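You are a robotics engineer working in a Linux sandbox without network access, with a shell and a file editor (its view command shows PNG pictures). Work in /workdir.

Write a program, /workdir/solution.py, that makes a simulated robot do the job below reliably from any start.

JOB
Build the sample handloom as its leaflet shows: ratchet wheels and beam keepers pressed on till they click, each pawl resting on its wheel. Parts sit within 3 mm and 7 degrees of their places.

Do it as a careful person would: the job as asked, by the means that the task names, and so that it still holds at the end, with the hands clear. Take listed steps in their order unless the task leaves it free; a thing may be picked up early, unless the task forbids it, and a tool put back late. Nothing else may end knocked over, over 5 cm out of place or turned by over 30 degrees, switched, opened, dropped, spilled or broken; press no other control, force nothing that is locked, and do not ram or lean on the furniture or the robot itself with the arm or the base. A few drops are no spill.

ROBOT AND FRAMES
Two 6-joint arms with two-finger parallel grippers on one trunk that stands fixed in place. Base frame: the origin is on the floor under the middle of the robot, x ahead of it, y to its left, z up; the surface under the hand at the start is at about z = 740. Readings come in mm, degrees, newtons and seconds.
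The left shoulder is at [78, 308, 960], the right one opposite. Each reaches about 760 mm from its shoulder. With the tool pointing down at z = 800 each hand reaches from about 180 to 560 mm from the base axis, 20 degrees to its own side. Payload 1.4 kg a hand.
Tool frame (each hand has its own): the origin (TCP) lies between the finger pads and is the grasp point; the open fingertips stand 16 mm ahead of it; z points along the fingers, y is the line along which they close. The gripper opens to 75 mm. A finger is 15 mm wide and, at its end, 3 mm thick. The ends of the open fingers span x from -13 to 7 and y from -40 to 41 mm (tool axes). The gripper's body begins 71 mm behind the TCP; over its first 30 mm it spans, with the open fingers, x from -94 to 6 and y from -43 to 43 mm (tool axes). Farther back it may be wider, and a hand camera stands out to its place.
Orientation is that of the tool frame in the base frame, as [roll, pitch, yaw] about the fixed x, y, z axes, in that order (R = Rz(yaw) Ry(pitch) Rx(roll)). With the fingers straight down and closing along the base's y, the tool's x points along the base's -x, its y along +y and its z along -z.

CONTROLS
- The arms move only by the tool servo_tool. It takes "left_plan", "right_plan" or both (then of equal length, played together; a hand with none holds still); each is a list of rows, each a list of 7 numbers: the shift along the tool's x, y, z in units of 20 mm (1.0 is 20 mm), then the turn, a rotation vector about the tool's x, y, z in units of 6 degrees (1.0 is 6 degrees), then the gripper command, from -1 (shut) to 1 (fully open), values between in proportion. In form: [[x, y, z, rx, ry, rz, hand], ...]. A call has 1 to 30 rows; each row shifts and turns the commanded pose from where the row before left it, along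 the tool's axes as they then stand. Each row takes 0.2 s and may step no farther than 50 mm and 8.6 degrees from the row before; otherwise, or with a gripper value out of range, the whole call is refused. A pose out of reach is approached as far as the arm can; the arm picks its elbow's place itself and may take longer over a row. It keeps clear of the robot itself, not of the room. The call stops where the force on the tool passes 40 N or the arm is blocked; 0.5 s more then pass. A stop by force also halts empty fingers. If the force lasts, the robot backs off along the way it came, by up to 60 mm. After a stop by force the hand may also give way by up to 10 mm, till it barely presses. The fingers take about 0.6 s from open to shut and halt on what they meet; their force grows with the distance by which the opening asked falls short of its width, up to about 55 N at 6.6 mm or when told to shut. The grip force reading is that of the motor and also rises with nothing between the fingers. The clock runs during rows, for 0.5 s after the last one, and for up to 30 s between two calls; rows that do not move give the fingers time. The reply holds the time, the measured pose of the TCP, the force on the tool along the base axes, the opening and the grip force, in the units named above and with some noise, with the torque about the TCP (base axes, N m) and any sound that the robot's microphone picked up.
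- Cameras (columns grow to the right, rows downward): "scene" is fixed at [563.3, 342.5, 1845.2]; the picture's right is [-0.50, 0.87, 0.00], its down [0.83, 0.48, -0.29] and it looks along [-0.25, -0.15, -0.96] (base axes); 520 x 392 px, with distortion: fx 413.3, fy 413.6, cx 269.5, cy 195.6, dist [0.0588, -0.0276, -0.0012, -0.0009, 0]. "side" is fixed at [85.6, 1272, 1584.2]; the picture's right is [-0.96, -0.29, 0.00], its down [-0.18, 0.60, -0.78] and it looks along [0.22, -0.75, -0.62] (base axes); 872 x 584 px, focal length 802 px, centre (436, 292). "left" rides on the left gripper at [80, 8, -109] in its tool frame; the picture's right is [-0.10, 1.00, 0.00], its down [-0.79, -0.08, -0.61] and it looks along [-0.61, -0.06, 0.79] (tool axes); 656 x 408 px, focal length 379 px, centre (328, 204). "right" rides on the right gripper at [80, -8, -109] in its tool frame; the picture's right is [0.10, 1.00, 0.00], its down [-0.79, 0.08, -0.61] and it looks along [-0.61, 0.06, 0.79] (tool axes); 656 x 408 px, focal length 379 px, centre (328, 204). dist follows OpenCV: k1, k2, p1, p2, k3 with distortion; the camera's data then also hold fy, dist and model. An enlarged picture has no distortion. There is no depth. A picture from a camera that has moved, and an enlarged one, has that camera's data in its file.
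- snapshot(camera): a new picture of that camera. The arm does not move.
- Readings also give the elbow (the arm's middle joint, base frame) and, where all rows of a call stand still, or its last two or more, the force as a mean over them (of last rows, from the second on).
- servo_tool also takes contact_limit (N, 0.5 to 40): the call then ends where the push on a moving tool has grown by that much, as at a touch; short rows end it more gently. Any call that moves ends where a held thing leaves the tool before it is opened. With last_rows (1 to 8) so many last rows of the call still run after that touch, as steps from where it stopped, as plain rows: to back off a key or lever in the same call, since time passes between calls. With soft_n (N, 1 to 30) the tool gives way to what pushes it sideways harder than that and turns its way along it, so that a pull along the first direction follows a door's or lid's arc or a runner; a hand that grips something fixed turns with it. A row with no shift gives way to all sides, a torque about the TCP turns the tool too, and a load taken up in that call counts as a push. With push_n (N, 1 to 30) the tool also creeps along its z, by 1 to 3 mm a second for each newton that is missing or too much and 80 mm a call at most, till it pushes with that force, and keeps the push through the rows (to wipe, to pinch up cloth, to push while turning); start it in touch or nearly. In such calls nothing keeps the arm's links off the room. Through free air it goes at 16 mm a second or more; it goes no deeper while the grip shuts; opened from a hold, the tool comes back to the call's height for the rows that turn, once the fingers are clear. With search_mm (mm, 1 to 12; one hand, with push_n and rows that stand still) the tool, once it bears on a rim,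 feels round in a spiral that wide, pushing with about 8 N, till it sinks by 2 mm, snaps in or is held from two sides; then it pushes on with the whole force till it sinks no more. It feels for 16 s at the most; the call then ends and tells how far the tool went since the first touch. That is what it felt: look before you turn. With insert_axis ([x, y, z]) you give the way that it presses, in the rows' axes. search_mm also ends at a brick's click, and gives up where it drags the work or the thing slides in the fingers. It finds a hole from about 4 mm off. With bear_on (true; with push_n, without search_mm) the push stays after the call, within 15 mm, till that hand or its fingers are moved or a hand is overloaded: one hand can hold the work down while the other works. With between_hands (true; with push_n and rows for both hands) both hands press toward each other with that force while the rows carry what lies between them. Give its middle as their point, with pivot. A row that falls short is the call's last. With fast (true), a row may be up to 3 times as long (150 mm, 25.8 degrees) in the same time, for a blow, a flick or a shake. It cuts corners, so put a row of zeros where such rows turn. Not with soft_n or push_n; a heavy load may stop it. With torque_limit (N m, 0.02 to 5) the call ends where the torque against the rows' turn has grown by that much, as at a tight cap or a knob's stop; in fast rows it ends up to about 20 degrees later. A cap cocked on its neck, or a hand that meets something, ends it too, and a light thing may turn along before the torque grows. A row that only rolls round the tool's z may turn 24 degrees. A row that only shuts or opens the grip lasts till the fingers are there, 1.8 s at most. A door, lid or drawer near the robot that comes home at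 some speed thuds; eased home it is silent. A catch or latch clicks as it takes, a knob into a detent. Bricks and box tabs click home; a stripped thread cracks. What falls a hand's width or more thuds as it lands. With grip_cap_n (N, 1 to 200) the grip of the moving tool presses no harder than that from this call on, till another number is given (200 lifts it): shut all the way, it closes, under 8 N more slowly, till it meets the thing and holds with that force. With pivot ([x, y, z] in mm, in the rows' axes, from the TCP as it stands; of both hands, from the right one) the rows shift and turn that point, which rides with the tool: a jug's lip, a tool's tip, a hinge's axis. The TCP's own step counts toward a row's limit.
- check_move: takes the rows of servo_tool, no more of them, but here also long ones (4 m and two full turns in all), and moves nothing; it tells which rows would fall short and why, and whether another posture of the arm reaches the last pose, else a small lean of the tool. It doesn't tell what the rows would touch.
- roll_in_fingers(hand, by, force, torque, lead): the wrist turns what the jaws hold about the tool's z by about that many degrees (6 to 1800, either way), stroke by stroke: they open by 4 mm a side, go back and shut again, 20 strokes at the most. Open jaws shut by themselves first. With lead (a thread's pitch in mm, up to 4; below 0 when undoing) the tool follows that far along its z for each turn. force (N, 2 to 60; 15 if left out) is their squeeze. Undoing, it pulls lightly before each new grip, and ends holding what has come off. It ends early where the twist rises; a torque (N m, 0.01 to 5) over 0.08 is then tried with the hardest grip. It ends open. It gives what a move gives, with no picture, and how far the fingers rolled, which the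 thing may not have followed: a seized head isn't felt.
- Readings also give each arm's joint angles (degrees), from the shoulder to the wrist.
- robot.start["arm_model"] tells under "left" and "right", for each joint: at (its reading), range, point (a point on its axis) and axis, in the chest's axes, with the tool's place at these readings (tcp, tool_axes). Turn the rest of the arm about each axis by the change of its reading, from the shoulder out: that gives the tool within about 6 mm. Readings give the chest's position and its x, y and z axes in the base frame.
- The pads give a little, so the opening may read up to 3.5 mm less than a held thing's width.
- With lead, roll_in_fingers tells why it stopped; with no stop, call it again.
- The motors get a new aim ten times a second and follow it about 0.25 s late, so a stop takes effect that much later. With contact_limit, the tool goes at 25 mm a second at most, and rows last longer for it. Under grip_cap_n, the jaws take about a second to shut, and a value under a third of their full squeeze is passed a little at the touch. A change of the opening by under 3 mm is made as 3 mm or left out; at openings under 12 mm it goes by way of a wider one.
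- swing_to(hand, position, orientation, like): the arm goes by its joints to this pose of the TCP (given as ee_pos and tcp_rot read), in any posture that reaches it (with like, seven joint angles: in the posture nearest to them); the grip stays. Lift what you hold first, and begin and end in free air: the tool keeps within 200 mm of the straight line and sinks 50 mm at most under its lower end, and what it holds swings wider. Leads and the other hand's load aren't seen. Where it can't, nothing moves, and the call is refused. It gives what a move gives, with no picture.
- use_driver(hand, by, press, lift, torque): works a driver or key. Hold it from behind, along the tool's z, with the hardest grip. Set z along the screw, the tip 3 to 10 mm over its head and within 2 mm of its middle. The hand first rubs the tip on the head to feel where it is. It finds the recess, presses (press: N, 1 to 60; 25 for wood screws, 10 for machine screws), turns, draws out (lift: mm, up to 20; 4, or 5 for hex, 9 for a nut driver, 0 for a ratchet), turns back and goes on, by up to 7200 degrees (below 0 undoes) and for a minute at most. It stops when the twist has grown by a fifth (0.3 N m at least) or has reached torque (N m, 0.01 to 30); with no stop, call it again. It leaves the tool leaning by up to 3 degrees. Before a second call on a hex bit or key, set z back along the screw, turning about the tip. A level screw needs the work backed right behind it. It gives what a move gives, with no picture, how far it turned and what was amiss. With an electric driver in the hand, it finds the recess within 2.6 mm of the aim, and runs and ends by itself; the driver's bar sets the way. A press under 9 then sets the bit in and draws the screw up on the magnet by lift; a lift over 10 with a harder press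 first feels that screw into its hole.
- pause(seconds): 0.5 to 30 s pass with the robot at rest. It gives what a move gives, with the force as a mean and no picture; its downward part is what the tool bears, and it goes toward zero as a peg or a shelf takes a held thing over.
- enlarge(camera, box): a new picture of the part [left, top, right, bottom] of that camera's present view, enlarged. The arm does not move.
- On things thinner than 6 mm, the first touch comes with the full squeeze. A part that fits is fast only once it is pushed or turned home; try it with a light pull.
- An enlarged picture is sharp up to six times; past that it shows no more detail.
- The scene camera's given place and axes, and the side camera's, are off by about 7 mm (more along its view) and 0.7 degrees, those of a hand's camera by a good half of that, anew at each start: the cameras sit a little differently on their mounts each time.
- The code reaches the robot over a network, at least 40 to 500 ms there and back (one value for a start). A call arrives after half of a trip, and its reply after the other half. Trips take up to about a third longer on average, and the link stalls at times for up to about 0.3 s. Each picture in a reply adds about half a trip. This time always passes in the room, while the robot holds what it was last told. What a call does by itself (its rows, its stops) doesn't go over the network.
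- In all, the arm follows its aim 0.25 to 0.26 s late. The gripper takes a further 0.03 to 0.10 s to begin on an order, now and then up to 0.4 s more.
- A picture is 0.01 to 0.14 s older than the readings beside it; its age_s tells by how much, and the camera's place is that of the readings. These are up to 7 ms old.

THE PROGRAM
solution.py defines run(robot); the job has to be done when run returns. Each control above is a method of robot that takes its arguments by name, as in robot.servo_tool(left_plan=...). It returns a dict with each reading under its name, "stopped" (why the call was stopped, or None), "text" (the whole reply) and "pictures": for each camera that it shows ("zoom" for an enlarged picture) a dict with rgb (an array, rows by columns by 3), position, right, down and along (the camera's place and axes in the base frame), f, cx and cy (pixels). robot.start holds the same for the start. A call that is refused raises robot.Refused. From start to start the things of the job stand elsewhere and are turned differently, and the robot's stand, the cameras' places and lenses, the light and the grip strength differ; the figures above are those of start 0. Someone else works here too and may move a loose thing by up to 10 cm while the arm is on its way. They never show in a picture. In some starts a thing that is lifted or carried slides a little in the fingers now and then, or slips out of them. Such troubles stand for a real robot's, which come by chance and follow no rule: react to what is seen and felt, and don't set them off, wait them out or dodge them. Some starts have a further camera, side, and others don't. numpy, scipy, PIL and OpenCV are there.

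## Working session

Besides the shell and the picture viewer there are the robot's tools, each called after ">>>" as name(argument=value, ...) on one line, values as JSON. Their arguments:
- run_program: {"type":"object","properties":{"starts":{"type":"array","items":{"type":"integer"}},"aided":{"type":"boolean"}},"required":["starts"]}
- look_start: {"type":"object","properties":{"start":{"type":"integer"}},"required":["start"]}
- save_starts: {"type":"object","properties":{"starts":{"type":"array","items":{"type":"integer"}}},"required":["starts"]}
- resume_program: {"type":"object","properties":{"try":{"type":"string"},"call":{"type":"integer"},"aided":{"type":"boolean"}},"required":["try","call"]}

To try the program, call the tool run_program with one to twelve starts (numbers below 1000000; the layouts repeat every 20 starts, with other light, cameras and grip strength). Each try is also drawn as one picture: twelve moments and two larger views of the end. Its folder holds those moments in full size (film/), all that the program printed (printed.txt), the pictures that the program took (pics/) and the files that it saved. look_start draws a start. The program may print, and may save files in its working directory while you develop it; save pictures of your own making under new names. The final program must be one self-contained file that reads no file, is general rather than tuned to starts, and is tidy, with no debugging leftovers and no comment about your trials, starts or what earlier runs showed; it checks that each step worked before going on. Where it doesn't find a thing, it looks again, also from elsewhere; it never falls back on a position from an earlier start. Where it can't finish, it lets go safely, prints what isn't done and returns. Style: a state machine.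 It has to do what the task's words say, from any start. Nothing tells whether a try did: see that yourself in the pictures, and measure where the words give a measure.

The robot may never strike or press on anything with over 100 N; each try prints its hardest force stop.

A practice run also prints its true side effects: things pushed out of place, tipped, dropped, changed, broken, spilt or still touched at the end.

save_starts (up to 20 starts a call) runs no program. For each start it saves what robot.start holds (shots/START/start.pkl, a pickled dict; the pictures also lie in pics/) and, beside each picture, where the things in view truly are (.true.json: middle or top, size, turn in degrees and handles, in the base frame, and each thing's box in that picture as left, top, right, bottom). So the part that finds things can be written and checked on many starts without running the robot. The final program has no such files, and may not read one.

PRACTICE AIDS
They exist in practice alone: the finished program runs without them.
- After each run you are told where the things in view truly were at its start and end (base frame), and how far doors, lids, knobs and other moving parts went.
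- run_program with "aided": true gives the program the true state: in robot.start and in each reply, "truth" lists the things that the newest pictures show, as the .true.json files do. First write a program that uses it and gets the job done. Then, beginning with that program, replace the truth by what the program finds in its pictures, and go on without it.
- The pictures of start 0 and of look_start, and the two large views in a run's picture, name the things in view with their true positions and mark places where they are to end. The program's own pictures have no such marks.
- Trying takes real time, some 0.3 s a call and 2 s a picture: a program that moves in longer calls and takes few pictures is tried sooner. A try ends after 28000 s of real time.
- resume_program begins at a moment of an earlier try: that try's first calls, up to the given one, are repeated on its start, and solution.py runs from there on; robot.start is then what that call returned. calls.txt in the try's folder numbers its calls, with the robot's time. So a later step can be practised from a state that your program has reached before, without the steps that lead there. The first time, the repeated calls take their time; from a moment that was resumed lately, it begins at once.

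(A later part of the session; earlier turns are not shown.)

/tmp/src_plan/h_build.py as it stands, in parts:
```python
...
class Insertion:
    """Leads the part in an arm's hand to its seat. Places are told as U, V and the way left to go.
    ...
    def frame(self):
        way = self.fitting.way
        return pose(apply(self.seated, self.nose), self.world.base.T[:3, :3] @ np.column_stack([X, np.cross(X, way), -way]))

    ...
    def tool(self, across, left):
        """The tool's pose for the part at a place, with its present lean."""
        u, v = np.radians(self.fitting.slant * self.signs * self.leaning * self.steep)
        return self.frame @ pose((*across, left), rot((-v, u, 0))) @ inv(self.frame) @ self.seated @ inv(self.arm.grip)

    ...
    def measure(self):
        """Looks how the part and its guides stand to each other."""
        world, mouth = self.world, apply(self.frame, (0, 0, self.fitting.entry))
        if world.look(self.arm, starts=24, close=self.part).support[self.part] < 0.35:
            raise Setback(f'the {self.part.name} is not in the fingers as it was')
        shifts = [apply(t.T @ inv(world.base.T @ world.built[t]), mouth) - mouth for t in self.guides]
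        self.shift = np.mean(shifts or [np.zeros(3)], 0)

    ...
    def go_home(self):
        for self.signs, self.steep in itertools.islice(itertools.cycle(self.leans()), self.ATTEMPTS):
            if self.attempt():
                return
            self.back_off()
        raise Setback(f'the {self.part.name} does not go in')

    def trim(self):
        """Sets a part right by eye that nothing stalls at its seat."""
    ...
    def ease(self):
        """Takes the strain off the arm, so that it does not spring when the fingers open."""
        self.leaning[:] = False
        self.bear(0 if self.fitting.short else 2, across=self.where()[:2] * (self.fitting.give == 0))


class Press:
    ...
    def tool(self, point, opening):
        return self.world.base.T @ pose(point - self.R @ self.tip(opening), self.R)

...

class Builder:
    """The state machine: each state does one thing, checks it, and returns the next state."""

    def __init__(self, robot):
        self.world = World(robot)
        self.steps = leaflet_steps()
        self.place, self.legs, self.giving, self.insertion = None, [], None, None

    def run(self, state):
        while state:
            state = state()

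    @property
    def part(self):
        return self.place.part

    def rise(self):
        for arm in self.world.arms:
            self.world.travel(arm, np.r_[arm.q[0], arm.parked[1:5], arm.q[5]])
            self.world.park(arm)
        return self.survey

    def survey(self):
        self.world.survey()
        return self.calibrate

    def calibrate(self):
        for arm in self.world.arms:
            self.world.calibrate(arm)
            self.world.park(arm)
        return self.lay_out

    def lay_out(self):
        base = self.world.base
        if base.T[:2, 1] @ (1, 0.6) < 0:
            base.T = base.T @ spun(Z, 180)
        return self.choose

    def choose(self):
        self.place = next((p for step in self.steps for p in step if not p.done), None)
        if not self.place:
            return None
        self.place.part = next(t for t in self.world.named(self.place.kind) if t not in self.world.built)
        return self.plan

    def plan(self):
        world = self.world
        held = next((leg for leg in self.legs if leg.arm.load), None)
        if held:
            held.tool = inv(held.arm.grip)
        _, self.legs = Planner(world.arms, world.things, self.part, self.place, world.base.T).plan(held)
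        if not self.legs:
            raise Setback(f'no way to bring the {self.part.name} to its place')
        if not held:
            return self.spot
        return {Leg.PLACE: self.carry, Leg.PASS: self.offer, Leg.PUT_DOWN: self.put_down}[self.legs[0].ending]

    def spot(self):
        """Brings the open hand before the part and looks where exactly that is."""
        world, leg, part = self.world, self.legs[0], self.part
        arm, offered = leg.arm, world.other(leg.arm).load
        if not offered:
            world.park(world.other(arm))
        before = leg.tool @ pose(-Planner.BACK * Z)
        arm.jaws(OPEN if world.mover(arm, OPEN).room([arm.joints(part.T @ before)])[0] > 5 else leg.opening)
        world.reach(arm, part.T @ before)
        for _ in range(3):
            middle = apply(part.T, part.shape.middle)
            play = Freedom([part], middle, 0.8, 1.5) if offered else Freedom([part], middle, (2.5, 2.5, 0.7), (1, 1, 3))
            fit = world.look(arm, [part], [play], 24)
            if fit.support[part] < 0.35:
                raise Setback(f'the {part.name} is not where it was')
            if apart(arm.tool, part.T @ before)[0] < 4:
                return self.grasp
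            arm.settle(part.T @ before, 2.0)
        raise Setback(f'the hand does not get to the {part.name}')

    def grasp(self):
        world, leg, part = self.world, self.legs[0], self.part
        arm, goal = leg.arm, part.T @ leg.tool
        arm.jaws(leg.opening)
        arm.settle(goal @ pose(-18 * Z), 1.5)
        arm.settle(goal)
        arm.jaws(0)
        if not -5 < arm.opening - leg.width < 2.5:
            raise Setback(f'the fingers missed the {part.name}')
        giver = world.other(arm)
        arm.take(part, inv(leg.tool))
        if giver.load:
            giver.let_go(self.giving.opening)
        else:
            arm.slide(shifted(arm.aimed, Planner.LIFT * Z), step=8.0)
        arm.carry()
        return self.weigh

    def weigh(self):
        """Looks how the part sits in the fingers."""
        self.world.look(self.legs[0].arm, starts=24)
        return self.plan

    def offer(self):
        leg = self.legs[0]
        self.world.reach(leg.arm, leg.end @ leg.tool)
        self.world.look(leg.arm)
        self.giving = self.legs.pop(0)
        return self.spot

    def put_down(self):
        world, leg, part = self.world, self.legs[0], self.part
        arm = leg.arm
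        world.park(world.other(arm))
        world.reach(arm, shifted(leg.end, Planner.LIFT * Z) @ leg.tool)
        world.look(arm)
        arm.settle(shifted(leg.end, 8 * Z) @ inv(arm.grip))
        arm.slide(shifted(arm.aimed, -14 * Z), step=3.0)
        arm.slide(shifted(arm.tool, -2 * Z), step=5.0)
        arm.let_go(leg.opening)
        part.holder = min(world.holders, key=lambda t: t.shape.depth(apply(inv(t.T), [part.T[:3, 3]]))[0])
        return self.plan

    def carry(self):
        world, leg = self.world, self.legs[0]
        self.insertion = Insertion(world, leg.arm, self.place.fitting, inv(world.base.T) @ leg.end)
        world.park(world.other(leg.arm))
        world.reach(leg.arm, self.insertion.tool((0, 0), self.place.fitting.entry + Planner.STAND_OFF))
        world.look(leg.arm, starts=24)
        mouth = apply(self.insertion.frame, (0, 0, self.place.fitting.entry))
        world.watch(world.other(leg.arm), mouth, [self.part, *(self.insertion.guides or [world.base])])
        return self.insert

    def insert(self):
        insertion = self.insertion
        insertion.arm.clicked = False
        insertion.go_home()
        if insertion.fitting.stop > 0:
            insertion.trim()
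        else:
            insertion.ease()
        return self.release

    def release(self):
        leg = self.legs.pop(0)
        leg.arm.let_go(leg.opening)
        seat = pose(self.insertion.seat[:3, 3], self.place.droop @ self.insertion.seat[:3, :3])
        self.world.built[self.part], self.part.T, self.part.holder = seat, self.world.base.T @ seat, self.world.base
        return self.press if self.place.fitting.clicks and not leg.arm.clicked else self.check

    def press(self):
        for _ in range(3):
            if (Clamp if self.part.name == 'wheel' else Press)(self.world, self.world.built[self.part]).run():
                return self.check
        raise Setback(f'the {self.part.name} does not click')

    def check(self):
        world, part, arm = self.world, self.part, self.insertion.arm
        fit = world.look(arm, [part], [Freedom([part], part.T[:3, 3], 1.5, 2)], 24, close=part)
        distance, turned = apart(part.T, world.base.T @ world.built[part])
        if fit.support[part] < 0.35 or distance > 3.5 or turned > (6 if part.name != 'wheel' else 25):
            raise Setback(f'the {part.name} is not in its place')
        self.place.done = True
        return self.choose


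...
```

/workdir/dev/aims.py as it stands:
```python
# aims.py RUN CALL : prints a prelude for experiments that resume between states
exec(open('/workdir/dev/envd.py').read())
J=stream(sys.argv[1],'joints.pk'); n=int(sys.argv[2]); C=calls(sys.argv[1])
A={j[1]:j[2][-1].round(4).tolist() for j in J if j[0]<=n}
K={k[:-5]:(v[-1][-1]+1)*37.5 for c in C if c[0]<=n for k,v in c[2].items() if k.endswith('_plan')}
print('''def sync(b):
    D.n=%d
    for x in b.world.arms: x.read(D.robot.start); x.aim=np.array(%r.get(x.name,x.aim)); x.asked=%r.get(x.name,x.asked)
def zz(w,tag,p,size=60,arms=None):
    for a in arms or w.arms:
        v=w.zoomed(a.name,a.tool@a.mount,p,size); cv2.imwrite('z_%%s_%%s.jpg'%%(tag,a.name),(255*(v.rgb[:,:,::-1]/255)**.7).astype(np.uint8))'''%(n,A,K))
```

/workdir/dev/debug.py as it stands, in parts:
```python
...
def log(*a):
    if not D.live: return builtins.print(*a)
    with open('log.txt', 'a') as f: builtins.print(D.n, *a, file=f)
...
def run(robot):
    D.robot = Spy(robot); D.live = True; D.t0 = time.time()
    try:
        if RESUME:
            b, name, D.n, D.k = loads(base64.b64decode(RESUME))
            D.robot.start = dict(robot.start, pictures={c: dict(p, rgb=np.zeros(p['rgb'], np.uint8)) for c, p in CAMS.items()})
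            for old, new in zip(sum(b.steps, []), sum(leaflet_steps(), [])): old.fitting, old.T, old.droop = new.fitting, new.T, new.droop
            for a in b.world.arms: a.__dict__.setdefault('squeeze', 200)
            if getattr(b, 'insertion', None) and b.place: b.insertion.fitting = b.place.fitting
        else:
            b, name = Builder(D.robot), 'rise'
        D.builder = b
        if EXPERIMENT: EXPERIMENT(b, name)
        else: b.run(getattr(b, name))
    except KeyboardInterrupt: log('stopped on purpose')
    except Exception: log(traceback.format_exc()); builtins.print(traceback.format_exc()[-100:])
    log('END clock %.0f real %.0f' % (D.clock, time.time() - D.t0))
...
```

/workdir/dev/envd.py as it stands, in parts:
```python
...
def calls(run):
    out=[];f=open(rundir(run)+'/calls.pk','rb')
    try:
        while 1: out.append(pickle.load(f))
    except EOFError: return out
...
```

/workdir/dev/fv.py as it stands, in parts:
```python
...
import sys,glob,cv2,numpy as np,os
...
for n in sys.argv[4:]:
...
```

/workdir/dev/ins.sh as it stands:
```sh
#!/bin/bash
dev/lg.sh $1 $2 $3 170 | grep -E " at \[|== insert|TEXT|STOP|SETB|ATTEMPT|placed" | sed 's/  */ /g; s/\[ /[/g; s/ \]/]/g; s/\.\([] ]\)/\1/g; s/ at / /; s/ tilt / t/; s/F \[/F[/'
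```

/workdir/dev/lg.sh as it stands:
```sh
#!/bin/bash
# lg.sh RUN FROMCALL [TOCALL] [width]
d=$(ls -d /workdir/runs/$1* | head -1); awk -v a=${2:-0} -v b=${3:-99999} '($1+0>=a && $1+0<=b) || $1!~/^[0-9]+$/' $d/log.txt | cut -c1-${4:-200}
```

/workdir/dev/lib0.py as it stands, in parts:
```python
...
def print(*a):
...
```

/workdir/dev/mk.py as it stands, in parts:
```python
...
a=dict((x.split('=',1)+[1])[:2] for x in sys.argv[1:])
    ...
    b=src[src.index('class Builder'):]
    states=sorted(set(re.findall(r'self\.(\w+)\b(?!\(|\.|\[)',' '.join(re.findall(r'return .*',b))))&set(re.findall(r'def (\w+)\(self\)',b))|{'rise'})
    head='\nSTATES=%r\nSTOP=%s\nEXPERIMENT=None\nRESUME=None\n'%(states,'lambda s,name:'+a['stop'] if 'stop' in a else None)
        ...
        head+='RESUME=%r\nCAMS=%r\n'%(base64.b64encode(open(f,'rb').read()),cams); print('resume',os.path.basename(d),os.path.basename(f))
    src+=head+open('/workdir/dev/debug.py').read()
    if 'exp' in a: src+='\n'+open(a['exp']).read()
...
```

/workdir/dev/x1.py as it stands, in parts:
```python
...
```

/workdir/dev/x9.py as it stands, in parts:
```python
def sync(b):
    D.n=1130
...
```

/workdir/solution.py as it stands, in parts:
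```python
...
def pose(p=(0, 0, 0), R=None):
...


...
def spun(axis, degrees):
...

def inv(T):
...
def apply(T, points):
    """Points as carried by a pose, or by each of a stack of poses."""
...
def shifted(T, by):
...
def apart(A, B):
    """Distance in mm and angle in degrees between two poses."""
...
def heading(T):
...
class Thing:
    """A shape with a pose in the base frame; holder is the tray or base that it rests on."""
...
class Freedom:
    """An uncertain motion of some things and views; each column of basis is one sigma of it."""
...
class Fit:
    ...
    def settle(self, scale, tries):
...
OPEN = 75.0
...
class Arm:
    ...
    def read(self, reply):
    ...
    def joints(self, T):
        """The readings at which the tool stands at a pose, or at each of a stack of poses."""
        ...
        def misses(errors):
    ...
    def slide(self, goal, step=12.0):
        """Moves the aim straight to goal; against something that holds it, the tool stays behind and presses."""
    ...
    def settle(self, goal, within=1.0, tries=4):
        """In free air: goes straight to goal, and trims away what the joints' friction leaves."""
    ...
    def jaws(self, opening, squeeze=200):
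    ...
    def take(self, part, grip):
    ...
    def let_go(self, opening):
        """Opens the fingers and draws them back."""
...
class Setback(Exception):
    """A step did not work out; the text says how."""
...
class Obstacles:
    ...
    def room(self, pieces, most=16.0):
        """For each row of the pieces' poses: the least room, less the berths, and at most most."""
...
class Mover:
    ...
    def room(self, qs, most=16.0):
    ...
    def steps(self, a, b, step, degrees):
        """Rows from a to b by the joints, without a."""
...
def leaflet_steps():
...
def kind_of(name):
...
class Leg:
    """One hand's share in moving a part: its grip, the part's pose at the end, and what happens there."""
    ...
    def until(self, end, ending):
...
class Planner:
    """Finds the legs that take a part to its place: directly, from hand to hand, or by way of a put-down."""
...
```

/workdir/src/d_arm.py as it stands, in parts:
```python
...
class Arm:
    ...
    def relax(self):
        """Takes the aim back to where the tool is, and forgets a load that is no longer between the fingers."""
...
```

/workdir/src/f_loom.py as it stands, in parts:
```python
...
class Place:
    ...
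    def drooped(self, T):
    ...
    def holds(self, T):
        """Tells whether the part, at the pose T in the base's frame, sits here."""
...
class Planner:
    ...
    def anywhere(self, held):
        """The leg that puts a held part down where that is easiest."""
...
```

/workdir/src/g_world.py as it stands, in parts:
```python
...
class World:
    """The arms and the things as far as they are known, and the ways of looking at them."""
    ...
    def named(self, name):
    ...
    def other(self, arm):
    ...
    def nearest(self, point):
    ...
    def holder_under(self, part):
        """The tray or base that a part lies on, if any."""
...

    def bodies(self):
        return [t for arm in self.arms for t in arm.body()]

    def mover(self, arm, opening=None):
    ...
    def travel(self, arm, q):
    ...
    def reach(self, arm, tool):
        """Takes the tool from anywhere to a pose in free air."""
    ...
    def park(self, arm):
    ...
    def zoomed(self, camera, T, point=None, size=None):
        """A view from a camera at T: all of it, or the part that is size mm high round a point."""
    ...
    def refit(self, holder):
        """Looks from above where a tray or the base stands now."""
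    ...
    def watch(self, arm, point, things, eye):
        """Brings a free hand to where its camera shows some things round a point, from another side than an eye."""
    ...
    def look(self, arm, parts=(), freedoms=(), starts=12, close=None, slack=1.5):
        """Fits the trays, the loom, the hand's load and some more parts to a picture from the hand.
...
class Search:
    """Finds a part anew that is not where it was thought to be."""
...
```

```bash
cd /workdir && python3 - <<'E'
def sub(f,a,b,n=1):
    s=open(f).read(); assert s.count(a)>=1,(f,a); open(f,'w').write(s.replace(a,b) if n==0 else s.replace(a,b,n))
def cut(f,a,b,new):
    s=open(f).read(); i=s.index(a); j=s.index(b,i) if b else len(s); open(f,'w').write(s[:i]+new+s[j:])
f='src/h_build.py'
sub(f,"if world.look(self.arm, starts=24, close=self.part).support[self.part] < 0.35:","if world.look(self.arm, starts=32, close=self.part, slack=2.5).support[self.part] < 0.4:")
cut(f,'class Builder:',None,'''class Builder:
    """The state machine: each state does one thing, checks it, and returns the next state or raises a Setback."""

    PATIENCE = 8

    def __init__(self, robot):
        self.world, self.steps = World(robot), leaflet_steps()
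        self.place, self.legs, self.holding, self.insertion = None, [], None, None
        self.setbacks, self.misses, self.rested, self.inspections = 0, [], None, 0

    def run(self, state):
        while state:
            try:
                state = state()
            except (Setback, self.world.robot.Refused) as setback:
                print(f'Setback: {setback}.')
                self.setbacks += 1
                state = self.recover if self.setbacks <= self.PATIENCE else self.give_up
                if self.setbacks > self.PATIENCE + 2:
                    break
        undone = [place.kind for place in self.places if not place.done]
        print('Not done: ' + ', '.join(undone) + '.' if undone else 'The loom is built.')

    @property
    def places(self):
        return [place for step in self.steps for place in step]

    @property
    def part(self):
        return self.place.part

    @property
    def held(self):
        """The leg by which the part is in a hand, if it is."""
        if self.holding and self.holding.arm.load:
            self.holding.tool = inv(self.holding.arm.grip)
            return self.holding
        return None

    def planner(self):
        return Planner(self.world.arms, self.world.things, self.part, self.place, self.world.base.T, self.setbacks)

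    def rise(self):
        for arm in self.world.arms:
            self.world.travel(arm, np.r_[arm.q[0], arm.parked[1:5], arm.q[5]])
            self.world.park(arm)
        return self.survey

    def survey(self):
        self.world.survey()
        return self.calibrate

    def calibrate(self):
        for arm in self.world.arms:
            self.world.calibrate(arm)
            self.world.park(arm)
        return self.lay_out

    def effort(self, base):
        """What it would cost to build the whole loom with the base at a pose."""
        things, total = [Thing(t.name, t.shape, base if t.name == 'base' else t.T) for t in self.world.things], 0.0
        loose = list(things)
        for place in self.places:
            part = loose.pop([t.name for t in loose].index(place.kind))
            total += min(Planner(self.world.arms, things, part, place, base).plan()[0], 100)
            part.T = base @ place.drooped(place.T)
        return total

    def lay_out(self):
        """The base is alike both ways round, so the pinned side goes where the hands work best."""
        base = self.world.base
        base.T = min((base.T, base.T @ spun(Z, 180)), key=self.effort)
        return self.choose

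    def choose(self):
        place = next((p for p in self.places if not p.done), None)
        if not place:
            return self.inspect
        self.place, self.setbacks, self.misses, self.rested = place, 0, [], None
        place.part = next(t for t in self.world.named(place.kind) if t not in self.world.built)
        return self.plan

    def plan(self):
        held = self.held
        _, self.legs = self.planner().plan(held)
        if not self.legs:
            raise Setback(f'there is no way to bring the {self.part.name} to its place')
        if not held:
            return self.spot
        return {Leg.PLACE: self.carry, Leg.PASS: self.offer, Leg.PUT_DOWN: self.put_down}[self.legs[0].ending]

    def spot(self):
        """Brings the open hand before the part and looks where exactly that is."""
        world, leg, part, offered = self.world, self.legs[0], self.part, self.held
        arm, before = leg.arm, leg.tool @ pose(-Planner.BACK * Z)
        if not offered:
            world.park(world.other(arm))
        arm.jaws(OPEN if world.mover(arm, OPEN).room([arm.joints(part.T @ before)])[0] > 5 else leg.opening)
        world.reach(arm, part.T @ before)
        for _ in range(3):
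            middle = apply(part.T, part.shape.middle)
            play = Freedom([part], middle, 1.0, 2) if offered else Freedom([part], middle, (2.5, 2.5, 0.7), (1, 1, 3))
            if world.look(arm, [part], [play], 24).support[part] < 0.6:
                raise Setback(f'the {part.name} is not where it was')
            if apart(arm.tool, part.T @ before)[0] < 4:
                return self.grasp
            arm.settle(part.T @ before, 2.0)
        raise Setback(f'the hand does not get to the {part.name}')

    def grasp(self):
        leg, part, giving = self.legs[0], self.part, self.held
        arm, goal = leg.arm, part.T @ leg.tool
        arm.jaws(leg.opening)
        arm.settle(goal @ pose(-18 * Z), 1.5)
        arm.settle(goal)
        arm.jaws(0)
        if not -5 < arm.opening - leg.width < 2.5:
            raise Setback(f'the fingers missed the {part.name}')
        if not giving:
            self.rested = Thing(part.name, part.shape, part.T, part.holder)
        self.holding = leg
        arm.take(part, inv(leg.tool))
        if giving:
            giving.arm.let_go(giving.opening)
        else:
            arm.slide(shifted(arm.aimed, Planner.LIFT * Z), step=8.0)
        arm.carry()
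        return self.weigh

    def weigh(self):
        """Looks how the part sits in the fingers. If that can't be made out, it is put back."""
        arm = self.holding.arm
        for slack in (2.0, 7.0):
            if self.world.look(arm, starts=48, slack=slack).support[self.part] > 0.45:
                return self.plan
            arm.grip = arm.flush
        self.setbacks += 1
        self.legs = [self.held.until(self.rested.T, Leg.PUT_DOWN)]
        return self.put_down

    def offer(self):
        leg = self.legs.pop(0)
        self.world.reach(leg.arm, leg.end @ leg.tool)
        self.world.look(leg.arm)
        return self.spot

    def put_down(self):
        world, leg, part = self.world, self.legs[0], self.part
        arm = leg.arm
        world.park(world.other(arm))
        world.reach(arm, shifted(leg.end, Planner.LIFT * Z) @ leg.tool)
        world.look(arm)
        arm.settle(shifted(leg.end, 8 * Z) @ inv(arm.grip))
        arm.slide(shifted(arm.aimed, -14 * Z), step=3.0)
        arm.slide(shifted(arm.tool, -2 * Z), step=5.0)
        arm.let_go(leg.opening)
        part.holder = world.holder_under(part)
        return self.plan if self.setbacks <= self.PATIENCE else self.finish

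    def carry(self):
        world, arm = self.world, self.legs[0].arm
        insertion = Insertion(world, arm, self.place.fitting, inv(world.base.T) @ self.legs[0].end)
        world.park(world.other(arm))
        world.reach(arm, insertion.tool((0, 0), insertion.fitting.entry + Planner.STAND_OFF))
        world.look(arm, starts=24)
        mouth = apply(insertion.frame, (0, 0, insertion.fitting.entry))
        world.watch(world.other(arm), mouth, [self.part, *(insertion.guides or [world.base])], (arm.tool @ arm.mount)[:3, 3])
        self.insertion = insertion
        return self.insert

    def insert(self):
        insertion = self.insertion
        insertion.arm.clicked = False
        insertion.go_home()
        if insertion.fitting.stop > 0:
            insertion.trim()
        else:
            insertion.ease()
        return self.release

    def release(self):
        leg, seat, self.insertion = self.legs.pop(0), self.insertion.seat, None
        self.world.build_in(self.part, self.place.drooped(seat))
        leg.arm.let_go(leg.opening)
        return self.press if self.place.fitting.clicks and not leg.arm.clicked else self.check

    def press(self):
        for _ in range(2):
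            if (Clamp if self.part.name == 'wheel' else Press)(self.world, self.world.built[self.part]).run():
                return self.check
        raise Setback(f'the {self.part.name} does not click')

    def sits(self, place, arm):
        """Looks, and if in doubt from elsewhere again, whether a part sits in its place."""
        world, part = self.world, place.part
        for again in (False, True):
            if again:
                world.park(world.other(arm))
                world.watch(arm, apply(world.base.T, place.T[:3, 3]), [part], world.overhead[:3, 3])
            fit = world.look(arm, [part], [Freedom([part], part.T[:3, 3], 1.5, 2)], 24, close=part)
            if fit.support[part] > 0.5 and fit.count[part] > 25 and place.holds(inv(world.base.T) @ part.T):
                return True
        return False

    def check(self):
        arm = min(self.world.arms, key=lambda arm: apart(arm.tool, self.part.T)[0])
        if not self.sits(self.place, arm):
            raise Setback(f'the {self.part.name} is not in its place')
        self.place.done = True
        return self.choose

    def inspect(self):
        """Looks whether the parts that sit loosest are still in their places."""
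        self.inspections += 1
        for self.place in self.steps[-2] + self.steps[-1]:
            if not self.sits(self.place, self.world.nearest(self.world.base.T[:3, 3])):
                self.place.done, self.setbacks, self.misses, self.rested = False, 0, [], None
                return self.search if self.inspections < 4 else self.finish
        return self.finish

    def withdraw(self, arm):
        """Takes the strain off an arm, and draws it and its load back from whatever they touch."""
        arm.relax()
        if not arm.load and arm.opening > arm.asked + 3:
            arm.jaws(arm.opening + 8)
        for _ in range(2):
            if self.world.mover(arm).room([arm.q])[0] < 6:
                out = self.insertion.frame[:3, 2] if self.insertion else Z
                with contextlib.suppress(Setback):
                    arm.slide(shifted(arm.aimed, 40 * (out if arm.load else -arm.tool[:3, 2])), step=8.0)

    def recover(self):
        """Frees both hands after a setback, and takes the job up again from what is found."""
        for arm in sorted(self.world.arms, key=lambda arm: bool(arm.load)):
            self.withdraw(arm)
        self.insertion = None
        return self.rise if not self.place else self.weigh if self.held else self.search

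    def search(self):
        """Finds the trays, the base and the part anew."""
        world, part = self.world, self.part
        world.built.pop(part, None)
        if self.rested and apart(part.T, self.rested.T)[0] < Planner.LIFT + 30:
            part.T, part.holder = self.rested.T, self.rested.holder
        for arm in world.arms:
            world.park(arm)
        for holder in world.holders:
            world.refit(holder)
        self.rested = None
        if not Search(world, part, self.misses).run(part.T):
            raise Setback(f'the {part.name} is not to be found')
        self.misses.append(apply(part.T, part.shape.middle))
        part.holder, seat = world.holder_under(part), inv(world.base.T) @ part.T
        if not self.place.holds(seat):
            return self.plan
        world.build_in(part, min(self.place.drooped(self.place.T) @ kind_of(part.name).alike, key=lambda T: apart(T, seat)[1]))
        return self.press if self.place.fitting.clicks else self.check

    def give_up(self):
        for arm in self.world.arms:
            self.withdraw(arm)
        if not self.held:
            return self.finish
        self.legs = [self.planner().anywhere(self.held)]
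        return self.put_down

    def finish(self):
        for arm in self.world.arms:
            self.world.park(arm)
        return None


def run(robot):
    builder = Builder(robot)
    builder.run(builder.rise)
''')
sub('src/g_world.py','''    def bodies(self):''','''    def build_in(self, part, seat):
        self.built[part], part.T, part.holder = seat, self.base.T @ seat, self.base

    def bodies(self):''')
f='dev/debug.py'
sub(f,"            for a in b.world.arms: a.__dict__.setdefault('squeeze', 200)\n","""            for a in b.world.arms: a.__dict__.setdefault('squeeze', 200); a.__dict__.setdefault('width', a.opening)
            for k, v in dict(setbacks=0, misses=[], rested=None, inspections=0).items(): b.__dict__.setdefault(k, v)
            if 'holding' not in b.__dict__:
                b.holding = next((l for l in [*b.legs, b.giving] if l and l.arm.load), None)
                if name not in ('insert', 'release'): b.insertion = None
""")
s=open(f).read()+'''
def _tr(cls, name, fmt):
    f = getattr(cls, name)
    def g(s, *a, **k):
        r = f(s, *a, **k)
        if name == 'guesses': r = list(r)
        log('   ' + name.upper(), fmt(s, r, *a)); return r
    setattr(cls, name, g)
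_tr(Search, 'guesses', lambda s, r, v, c: (c, ['%.2f %s' % (x, T[:3, 3]) for x, T in r[:1]]))
_tr(Search, 'examine', lambda s, r, g: ('%.2f' % r[0], 'from', g[:3, 3], 'to', r[1][:3, 3], 'up', r[1][2, :3].round(2).tolist()))
_tr(Builder, 'effort', lambda s, r, T: '%.0f %.0f' % (heading(T), r))
_tr(Planner, 'plan', lambda s, r, *a: '%s %.1f %s' % (s.part.name, r[0], [(l.arm.name, l.ending) for l in r[1]]))
'''
open(f,'w').write(s)
E
python3 dev/mk.py resume=035_start0:1113_choose && grep -n "^STATES" solution.py; cat /tmp/plan_all.txt | tail -n +10 | cut -c1-170
```

```text
resume 035_start0 state1113_choose.pk
2394 lines
2239:STATES=['calibrate', 'carry', 'check', 'choose', 'finish', 'grasp', 'held', 'insert', 'inspect', 'lay_out', 'offer', 'part', 'plan', 'press', 'put_down', 'release', 'rise', 'search', 'spot', 'survey', 'weigh']
4   91 pla L2|pin L1|pos L_7|pos L1|rai L0|rai L2|clo RL8|war RL8|whe inf|whe RL8|kee R_8|kee R_8|kee R1|kee R_8|paw RL8|paw RL7|hed L0|shu L3 14s
5  -89 pla inf|pin L1|pos L1|pos L_8|rai L0|rai L3|clo L1|war L1|whe RL8|whe RL8|kee L2|kee L2|kee R_11|kee R_12|paw RL6|paw RL9|hed L0|shu L1 10s
5   91 pla L3|pin inf|pos L_7|pos L1|rai L0|rai L2|clo RL8|war RL8|whe inf|whe inf|kee L8|kee R_11|kee L5|kee R_8|paw inf|paw inf|hed L0|shu L1 10s
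6  -90 pla L1|pin L0|pos L1|pos L_7|rai L0|rai L2|clo L1|war L1|whe RL8|whe RL8|kee L1|kee L2|kee L2|kee L3|paw RL6|paw RL6|hed L0|shu L1 8s
6   90 pla L0|pin L0|pos L2|pos L1|rai L0|rai L2|clo RL8|war RL8|whe RL8|whe RL8|kee L1|kee L2|kee L2|kee L3|paw RL7|paw RL7|hed L0|shu L1 11s
7  -90 pla L0|pin L0|pos L1|pos L_7|rai L0|rai L2|clo L1|war L1|whe RL8|whe RL8|kee R_8|kee L5|kee R_8|kee R5|paw RL6|paw RL6|hed L0|shu L1 12s
```

```bash
cd /workdir && python3 - <<'E'
s=open('dev/mk.py').read()
s=s.replace("|{'rise'})","|{'rise','recover','give_up'}); states=[x for x in states if x not in('held','part','places')]")
open('dev/mk.py','w').write(s)
E
python3 dev/mk.py resume=035_start0:1113_choose
```

```text
resume 035_start0 state1113_choose.pk
2394 lines
```

>>> resume_program(try="035_start0", call=1113)

```text
start 0: the program ran to its end; ended at 4758 s after 2514 calls; force stops 0; side effects: sampler pawl1 is still touched; picture: runs/038_start0/film.png
truly, at the start (base frame, mm): loom base middle [345.0, 172.0, 751.0], turned -89.0 degrees; pinned loom side middle [328.0, 560.0, 801.0], turned 3.0 degrees; cross rail middle [330.0, 512.0, 771.0], turned 3.0 degrees; cloth beam middle [358.0, -59.0, 772.0], turned -93.0 degrees; pawl middle [380.0, -223.0, 751.0], turned -3.0 degrees; heddle post middle [215.0, 397.0, 804.0], turned -87.0 degrees; plain loom side middle [325.0, 614.0, 801.0], turned 3.0 degrees; cross rail middle [333.0, 470.0, 771.0], turned 3.0 degrees; warp beam middle [355.0, -123.0, 772.0], turned -93.0 degrees; pawl middle [458.0, -227.0, 751.0], turned -3.0 degrees; heddle post middle [459.0, 411.0, 804.0], turned -87.0 degrees; heddle middle [335.0, 428.0, 794.0], turned 3.0 degrees; sample shuttle middle [352.0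, -171.0, 755.0], turned -93.0 degrees; beam keeper middle [201.0, -278.0, 760.0], turned 171.0 degrees; beam keeper middle [312.0, -267.0, 764.0], turned -3.0 degrees; beam keeper middle [356.0, -289.0, 765.0], turned -3.0 degrees
truly, at the end (base frame, mm): loom base middle [355.0, 174.0, 751.0], turned -88.0 degrees; pinned loom side middle [260.0, 172.0, 801.0], turned -88.0 degrees; cross rail middle [350.0, 303.0, 814.0], turned 2.0 degrees; cloth beam middle [353.0, 260.0, 803.0], turned -89.0 degrees; pawl middle [256.0, 237.0, 831.0], turned 92.0 degrees; heddle post middle [419.0, 176.0, 800.0], turned -88.0 degrees; plain loom side middle [439.0, 177.0, 800.0], turned -88.0 degrees; cross rail middle [358.0, 47.0, 814.0], turned 2.0 degrees; warp beam middle [358.0, 90.0, 803.0], turned -88.0 degrees; pawl middle [223.0, 120.0, 842.0], turned -87.0 degrees; heddle post middle [291.0, 172.0, 800.0], turned 92.0 degrees; heddle middle [335.0, 428.0, 794.0], turned 3.0 degrees; sample shuttle middle [352.0, -171.0, 755.0], turned -93.0 degrees; beam keeper middle [268.0, 257.0, 826.0], turned 92.0 degrees; beam keeper middle [272.0, 87.0, 826.0], turned 91.0 degrees; beam keeper middle [356.0, -289.0, 764.0], turned -3.0 degrees
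Setback: the pawl does not go in.
Setback: the pawl does not go in.
Setback: the pawl does not go in.
Setback: the pawl does not go in.
Setback: the pawl does not go in.
Setback: the pawl does not go in.
Setback: the pawl does not go in.
Setback: the pawl does not go in.
Setback: the pawl does not go in.
Setback: there is no room to put the pawl down.
Setback: there is no room to put the pawl down.
Not done: pawl, heddle, shuttle.
```

```bash
cd /workdir; grep -vE "^[0-9]+ +(L|B[0-9]|C[0-9])|hover|measure| fit " runs/038_start0/log.txt | cut -c1-170 | head -70
```

```text
1113 == choose keeper clock 0 real 0
1113 == plan pawl clock 0 real 0
1113    PLAN pawl 6.2 [('right', 'pass'), ('left', 'place')]
1113 == spot pawl clock 0 real 0
1120 == grasp pawl clock 1443 real 6
1127 == weigh pawl clock 1452 real 10
1128 == plan pawl clock 1452 real 11
1128    PLAN pawl 5.4 [('right', 'pass'), ('left', 'place')]
1128 == offer pawl clock 1452 real 11
1130 == spot pawl clock 1456 real 13
1138 == grasp pawl clock 1465 real 20
1152 == weigh pawl clock 1480 real 28
1153 == plan pawl clock 1480 real 29
1153    PLAN pawl 0.2 [('left', 'place')]
1153 == carry pawl clock 1480 real 29
1157 == insert pawl clock 1498 real 41
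1174     ATTEMPT pawl True
1190 == release pawl clock 1527 real 79
1192 == check pawl clock 1530 real 81
1195    placed 3.1 5.6
1195    play plai[-0.1  0.  -0. ] pinn[-0. -0. -0.] post[-0.  -0.2 -0. ] rail[-0.3 -0.6  0. ] rail[ 1.2 -1.   0. ] clot[-0.2  0.4  0. ] warp[-0.2  0.7  0. ] whee[ 0.  -0.
1195 == choose pawl clock 1530 real 84
1195 == plan pawl clock 1530 real 84
1195    PLAN pawl 6.1 [('right', 'pass'), ('left', 'place')]
1195 == spot pawl clock 1530 real 84
1201 == grasp pawl clock 1542 real 89
1207 == weigh pawl clock 1550 real 92
1208 == plan pawl clock 1550 real 93
1208    PLAN pawl 5.3 [('right', 'pass'), ('left', 'place')]
1208 == offer pawl clock 1550 real 93
1210 == spot pawl clock 1553 real 96
1216 == grasp pawl clock 1562 real 103
1227 == weigh pawl clock 1574 real 109
1228 == plan pawl clock 1574 real 110
1228    PLAN pawl 0.2 [('left', 'place')]
1228 == carry pawl clock 1574 real 110
1232 == insert pawl clock 1593 real 121
1257     ATTEMPT pawl False
1297     ATTEMPT pawl False
1329     ATTEMPT pawl False
1357     ATTEMPT pawl False
1387     ATTEMPT pawl False
1423     ATTEMPT pawl False
1459     ATTEMPT pawl False
1496     ATTEMPT pawl False
1498    SETBACK the pawl does not go in
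1498 == recover pawl clock 1941 real 454
1502 == weigh pawl clock 1945 real 457
1503 == plan pawl clock 1945 real 458
1503    PLAN pawl 0.2 [('left', 'place')]
1503 == carry pawl clock 1945 real 458
1507 == insert pawl clock 1960 real 470
1535     ATTEMPT pawl False
1566     ATTEMPT pawl False
1594     ATTEMPT pawl False
1625     ATTEMPT pawl False
1655     ATTEMPT pawl False
1685     ATTEMPT pawl False
1713     ATTEMPT pawl False
1742     ATTEMPT pawl False
1744    SETBACK the pawl does not go in
1744 == recover pawl clock 2263 real 788
1748 == weigh pawl clock 2267 real 791
1749 == plan pawl clock 2267 real 792
1749    PLAN pawl 0.1 [('left', 'place')]
1749 == carry pawl clock 2267 real 792
1753 == insert pawl clock 2283 real 803
1781     ATTEMPT pawl False
1811     ATTEMPT pawl False
1842     ATTEMPT pawl False
```

```bash
cd /workdir && dev/ins.sh 038 1157 1300 | cut -c1-120; tail -5 runs/038_start0/piclist.txt >/dev/null; awk '$1>1155 && $1<1300' runs/038_start0/piclist.txt | tr '\n' ' '
```

```text
1157 == insert pawl clock 1498 real 41
1162 measure shift [-0.9 -0.2 -0.3] [-0.3 1.2 27.8] t[-11.7 0.4 2.3] F[-0.2 0.3 1.6] 
1163 hover [-1 -1] [0.1 2.9 26.6] t[-12.1 0.1 0.1] F[-0.7 -0.2 2] 
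1164 L [0.2 2.9 23] t[-12.1 0.1 0.1] F[0.4 -0 0.6] 
1165 L [1 3.6 19.8] t[-12.2 0.1 0] F[-1.1 0.4 4.7] 
1166 L [0.3 2.4 16.7] t[-12.3 0.1 0.1] F[0.1 2.1 0.8] 
1167 L [-0.2 2.9 15.2] t[-12.6 0.1 0.1] F[0.4 -0.9 3.9] 
1168 L [-0.6 1.7 15] t[-13 -0.1 0.1] F[0.9 -1.1 1.7] 
1169 L [-1 4 11.1] t[-13.8 -0.2 0.3] F[-0.3 1.3 2.2] 
1170 L [-0.9 1.3 9.8] t[-3.8 -0.5 0.2] F[0.6 0.5 0.3] 
1171 L [-0.7 -0.4 8.2] t[-4.5 -0.8 0.2] F[-0 0.1 5.8] 
1172 L [-0.4 -1 7.2] t[-5.5 -1.3 0.2] F[-0.2 -0 4.6] 
1173 L [-0.4 -1 6.5] t[-7 -1.5 0.4] F[0.6 0.3 6.5] 
1174 L [-0.2 -3.6 -10.7] t[-5.2 -1.1 0.2] F[0.1 -0.2 4.7] 
1174 ATTEMPT pawl True
1177 measure shift [5.2 0 1.5] [-0.4 -6.2 -1.8] t[-5.2 -0.8 1.3] F[0.1 -0.2 4.7] 
1181 measure shift [5.1 0 1.1] [-0.5 -5.8 -1.8] t[-5.3 -0.7 1.5] F[0.2 -0.5 3.3] 
1185 measure shift [5 0.1 1.1] [-0.5 -5.7 -1.9] t[-5.1 -0.6 1.4] F[1.2 -0.4 0.8] 
1189 measure shift [5 0 1.1] [-0.6 -5.6 -1.9] t[-4.6 -0.5 1.4] F[0.6 0.3 0.5] 
1195 placed 3.1 5.6
1232 == insert pawl clock 1593 real 121
1236 measure shift [-0.7 -0.2 -0.1] [0.5 2.3 26.9] t[-11.1 -0.5 -1.3] F[-3.3 -0.7 3.5] 
1237 hover [-1 -1] [-0.2 1.9 25.6] t[-11.8 0 -0.1] F[1.6 -0.3 -1.9] 
1238 L [-0.6 3 21.8] t[-11.6 0 0.1] F[0.5 0.2 -0.6] 
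1239 L [0.6 4.5 17.9] t[-11.6 0.1 0.2] F[-1.9 -1 0.9] 
1240 L [-0.7 2.9 16.4] t[-11.7 0.1 0.1] F[-1.2 -1 1.3] 
1241 L [-1.5 3.1 15.1] t[-12.1 0.2 -0.2] F[-3.7 -1 3.2] 
1242 L [-1.4 4 13.6] t[-12.2 0.4 -0.3] F[-1.4 -0.3 2.1] 
1243 L [-2.4 3.2 9.6] t[-13.3 0.6 -0.5] F[-0.4 0.2 3.9] 
1244 L [-2.5 1.4 9.5] t[-3.5 0.7 -0.5] F[-0.5 1 1.7] 
1245 L [-3 1.7 7.8] t[-4 0.8 -0.5] F[-1.1 0.1 5] 
1246 L [-3.1 0.9 7.3] t[-5.7 1.1 -0.6] F[-1 0.6 7] 
1247 L [-3.3 0.7 7.1] t[-7 1.4 -0.8] F[-0.4 -0.5 7.2] 
1248 L [-3.4 0.8 6.6] t[-9.1 1.8 -0.5] F[-2.2 -1.4 11.7] 
1249 L [-3.9 0.9 6.1] t[-10.3 2.1 -0.6] F[0.6 1.1 8.9] 
1250 B4[-0 -3.2] [-3.6 -2.3 8] t[-1.2 -0.3 0.2] F[-0 0.5 2.3] 
1251 B4[-0 -5.8] [-2.6 -6 8.6] t[-0.4 -0.2 0.5] F[0.2 0.2 1] 
1252 L [-4.5 -7.5 8.1] t[-4.2 0.6 0.3] F[-1.7 0.2 5.8] 
1253 L [-5.1 -7.9 8] t[-5.5 0.9 -0.1] F[-2.9 -0.9 7.6] 
1254 L [-5.2 -7.9 7.9] t[-7 1.2 -0.3] F[-0.5 -1.3 8.3] 
1255 L [-5.4 -7.8 7.6] t[-8.3 1.7 -0.2] F[1.3 0.5 8.4] 
1256 L [-5.5 -8 7.4] t[-9.5 1.9 -0.3] F[-0.7 -0 9.4] 
1257 L [-5.9 -7.7 7.4] t[-10 2 -0.3] F[0.4 0.8 9.5] 
1257 ATTEMPT pawl False
1258 B0 [-5.7 -7.4 13.8] t[-1.6 0 -0.1] F[1.3 -0.2 -0.6] 
1259 L [-6 -6.9 27.4] t[-0.7 -0.1 0.1] F[1.3 -0.4 -1.1] 
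1264 measure shift [-0.2 -0.2 0.1] [0.3 2.7 29.5] t[-11.9 -0.1 0.2] F[-4.3 -1.3 4.2] 
1265 hover [-1 -1] [0 3.4 26.6] t[-11.9 -0.1 0.2] F[-1.1 -1.4 1.7] 
1266 L [0 4 21.7] t[-12 -0.1 0.2] F[-0.7 -0.4 1.8] 
1267 L [0.4 3.4 18.4] t[-11.9 0.1 0.2] F[-0.4 -0.2 2.2] 
1268 L [-0.2 3 15.4] t[-12 -0 0.2] F[-1.5 -0.4 1.7] 
1269 L [-1.3 3.6 15.1] t[-12.4 0.1 -0.3] F[-4 -0.3 5.4] 
1270 L [-1 3 13.4] t[-12.5 0.3 -0.2] F[-1 0.6 1.5] 
1271 L [-1 3.2 9.4] t[-13.3 0.6 -0.5] F[-0.7 -0 3.7] 
1272 L [-1 1.8 8.7] t[-3.8 0.6 -0.1] F[4.1 1.1 -2.6] 
1273 L [-1.2 1.8 7.7] t[-4.3 0.8 -0.1] F[-0.3 0.5 6] 
1274 L [-1.4 1.9 7.4] t[-6.2 1.2 -0.1] F[0.6 0.7 6] 
1275 L [-1.7 1.4 6.9] t[-7.5 1.6 -0.3] F[-0 -0.6 7.9] 
1276 L [-2.2 1.7 6.5] t[-8.9 2 -0.2] F[0.4 0.6 8.5] 
1277 L [-2.2 1.4 6] t[-10.4 2.4 -0.4] F[-1 0.2 9.5] 
1278 L [-2.2 1.4 6] t[-10.8 2.4 -0.3] F[0.8 0.5 9] 
1279 B4[-0 -3.2] [-2.3 -0.7 8.1] t[-1.3 -0.2 -0] F[1.5 0.6 1.6] 
1280 B4[-0 -5.7] [-1.2 -3.4 8.6] t[-0.9 -0.1 0.3] F[1.6 0.5 0.1] 
1281 B4[-0 -8.3] [0.2 -5 8.5] t[-0.8 -0.4 0.6] F[-2.1 0.4 3.1] 
1282 L [-0.8 -5.9 8.3] t[-4.2 0.6 0] F[-1.9 0.5 6.2] 
1283 L [-1.3 -5.5 7.8] t[-5.5 1 -0] F[0.3 0.8 6.2] 
1284 L [-1.5 -5.6 7.8] t[-7.4 1.5 -0.1] F[-1.8 -0.6 10] 
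1285 L [-1.4 -5.6 7.4] t[-8.9 1.9 -0.4] F[-1.4 0.5 9.4] 
1286 L [-1.6 -5.8 7.4] t[-10 2.3 -0.4] F[1.1 0.9 9.1] 
1287 L [-1.7 -5.8 7.3] t[-10.4 2.3 -0.6] F[1.4 -0.3 8.7] 
1288 B4[-0.8 -0] [-2.4 -3.9 8] t[-0.8 -0.2 -0.4] F[2.3 -0.3 0.4] 
1289 L [-3.6 -2.8 8.2] t[-4 0.8 0] F[-1.6 -1.4 4.8] 
1290 L [-3.7 -3 7.6] t[-5.5 1 0.2] F[-1.1 0.6 6.1] 
1291 L [-4.4 -3 7.7] t[-7.1 1.4 0.2] F[0.4 0.2 7.1] 
1292 L [-4.5 -3.1 7] t[-8.7 1.8 -0.3] F[0.5 -0.3 8.2] 
1293 L [-5.1 -2.7 6.9] t[-10.1 2.2 -0.1] F[1.1 0.2 10] 
1294 L [-5.3 -2.7 6.8] t[-10.7 2.3 -0.1] F[1.6 -0.2 9.2] 
1295 B4[0 3.3] [-5.8 3.1 8] t[-0.6 -0.1 -0.3] F[-3.2 -0.8 3] 
1296 B4[0 5.9] [-6 9.3 -5.7] t[3 -0.5 -0.6] F[0.9 -2.8 0.5] 
1297 L [-6 11.9 -11.3] t[-2.7 0.2 0.2] F[-1.7 -2 4] 
1297 ATTEMPT pawl False
1298 B0 [-5.3 13.9 -5.8] t[-1.5 -0 0.1] F[2.4 0.2 -3.9] 
1299 L [-4.5 16.3 30.4] t[-1.4 -0.1 0.2] F[0.1 0.6 -2.3] 
1156 1160 1161 1162 1175 1176 1177 1179 1180 1181 1183 1184 1185 1187 1188 1189 1193 1194 1195 1199 1201 1208 1210 1213 1216 1228 1231 1234 1235 1236 1262 1263 1264 
```

```bash
cd /workdir && python3 dev/fv.py 038 3 520 1160 1161 1162 1187 1188 1189 1234 1235 1236
```

```text
(no output)
```

View /workdir/v/a.png

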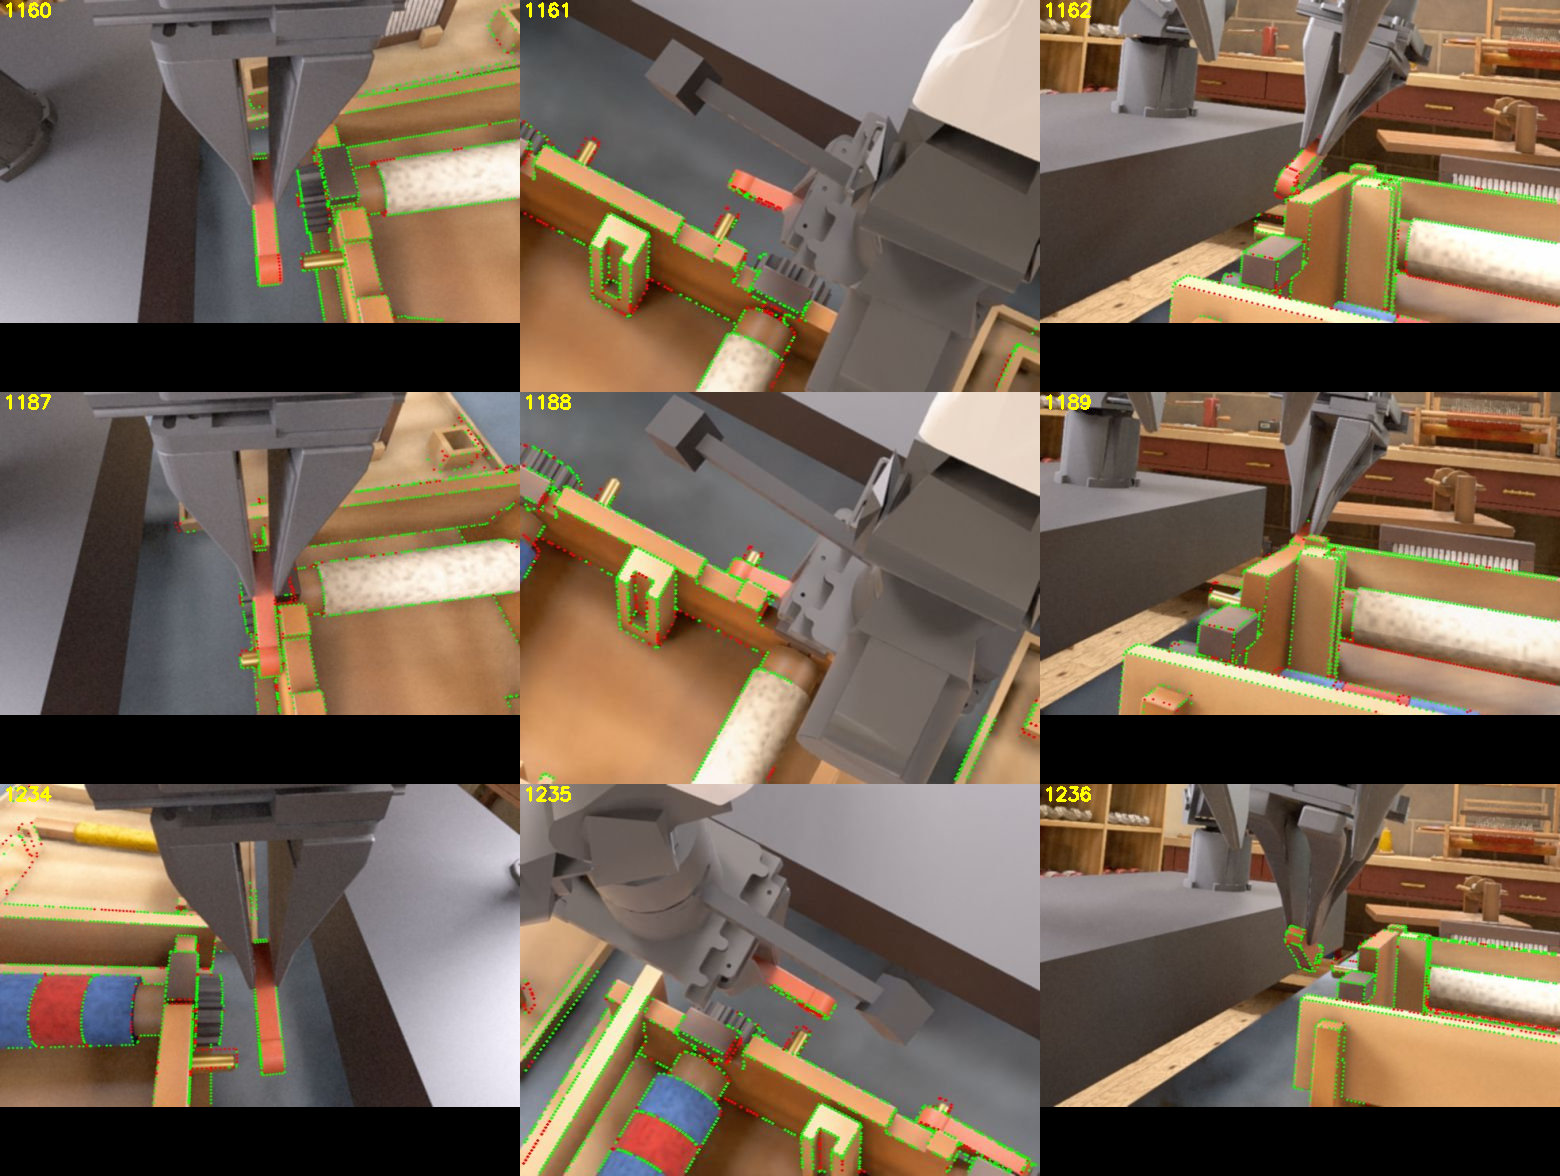

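```bash
cd /workdir && cat > dev/t.py <<'E'
exec(open('dev/envd.py').read())
C=calls('038')
print([(c[0],c[3]['left_opening'],c[3]['left_grip_force']) for c in C if 1237<=c[0]<=1260 and c[1]=='servo_tool'])
E
python3 dev/t.py; python3 dev/aims.py 038 1251 > dev/x1.py; cat >> dev/x1.py <<'E'
def EXPERIMENT(b,name):
    sync(b); w=b.world; p=apply(w.base.T,(42,-105,74))
    zz(w,'a',p,90); v=w.zoomed('scene',w.overhead,p,150); cv2.imwrite('z_a_scene.jpg',v.rgb[:,:,::-1])
E
python3 dev/mk.py resume=038_start0:1232_insert exp=dev/x1.py; head -5 runs/038_start0/calls.txt; grep -n "^1251" runs/038_start0/calls.txt | cut -c1-100
```

```text
[(1237, 8.7, 54.7), (1238, 8.7, 54.8), (1239, 8.7, 54.4), (1240, 8.7, 54.9), (1241, 8.7, 54.9), (1242, 8.7, 54.9), (1243, 8.7, 54.8), (1244, 8.7, 54.8), (1245, 8.7, 55.2), (1246, 8.7, 54.6), (1247, 8.7, 54.8), (1248, 8.7, 55.0), (1249, 8.7, 54.7), (1250, 8.7, 55.3), (1251, 8.7, 54.3), (1252, 8.7, 55.2), (1253, 8.7, 54.9), (1254, 8.7, 55.2), (1255, 8.7, 55.0), (1256, 8.7, 55.3), (1257, 8.7, 55.1), (1258, 8.7, 54.7), (1259, 8.7, 55.4), (1260, 8.7, 54.6)]
resume 038_start0 state1232_insert.pk
2404 lines
1 1.4 s servo_tool
2 4.6 s servo_tool
3 6.2 s servo_tool
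4 9.5 s servo_tool
5 9.5 s enlarge
1251:1251 1615.0 s servo_tool
```

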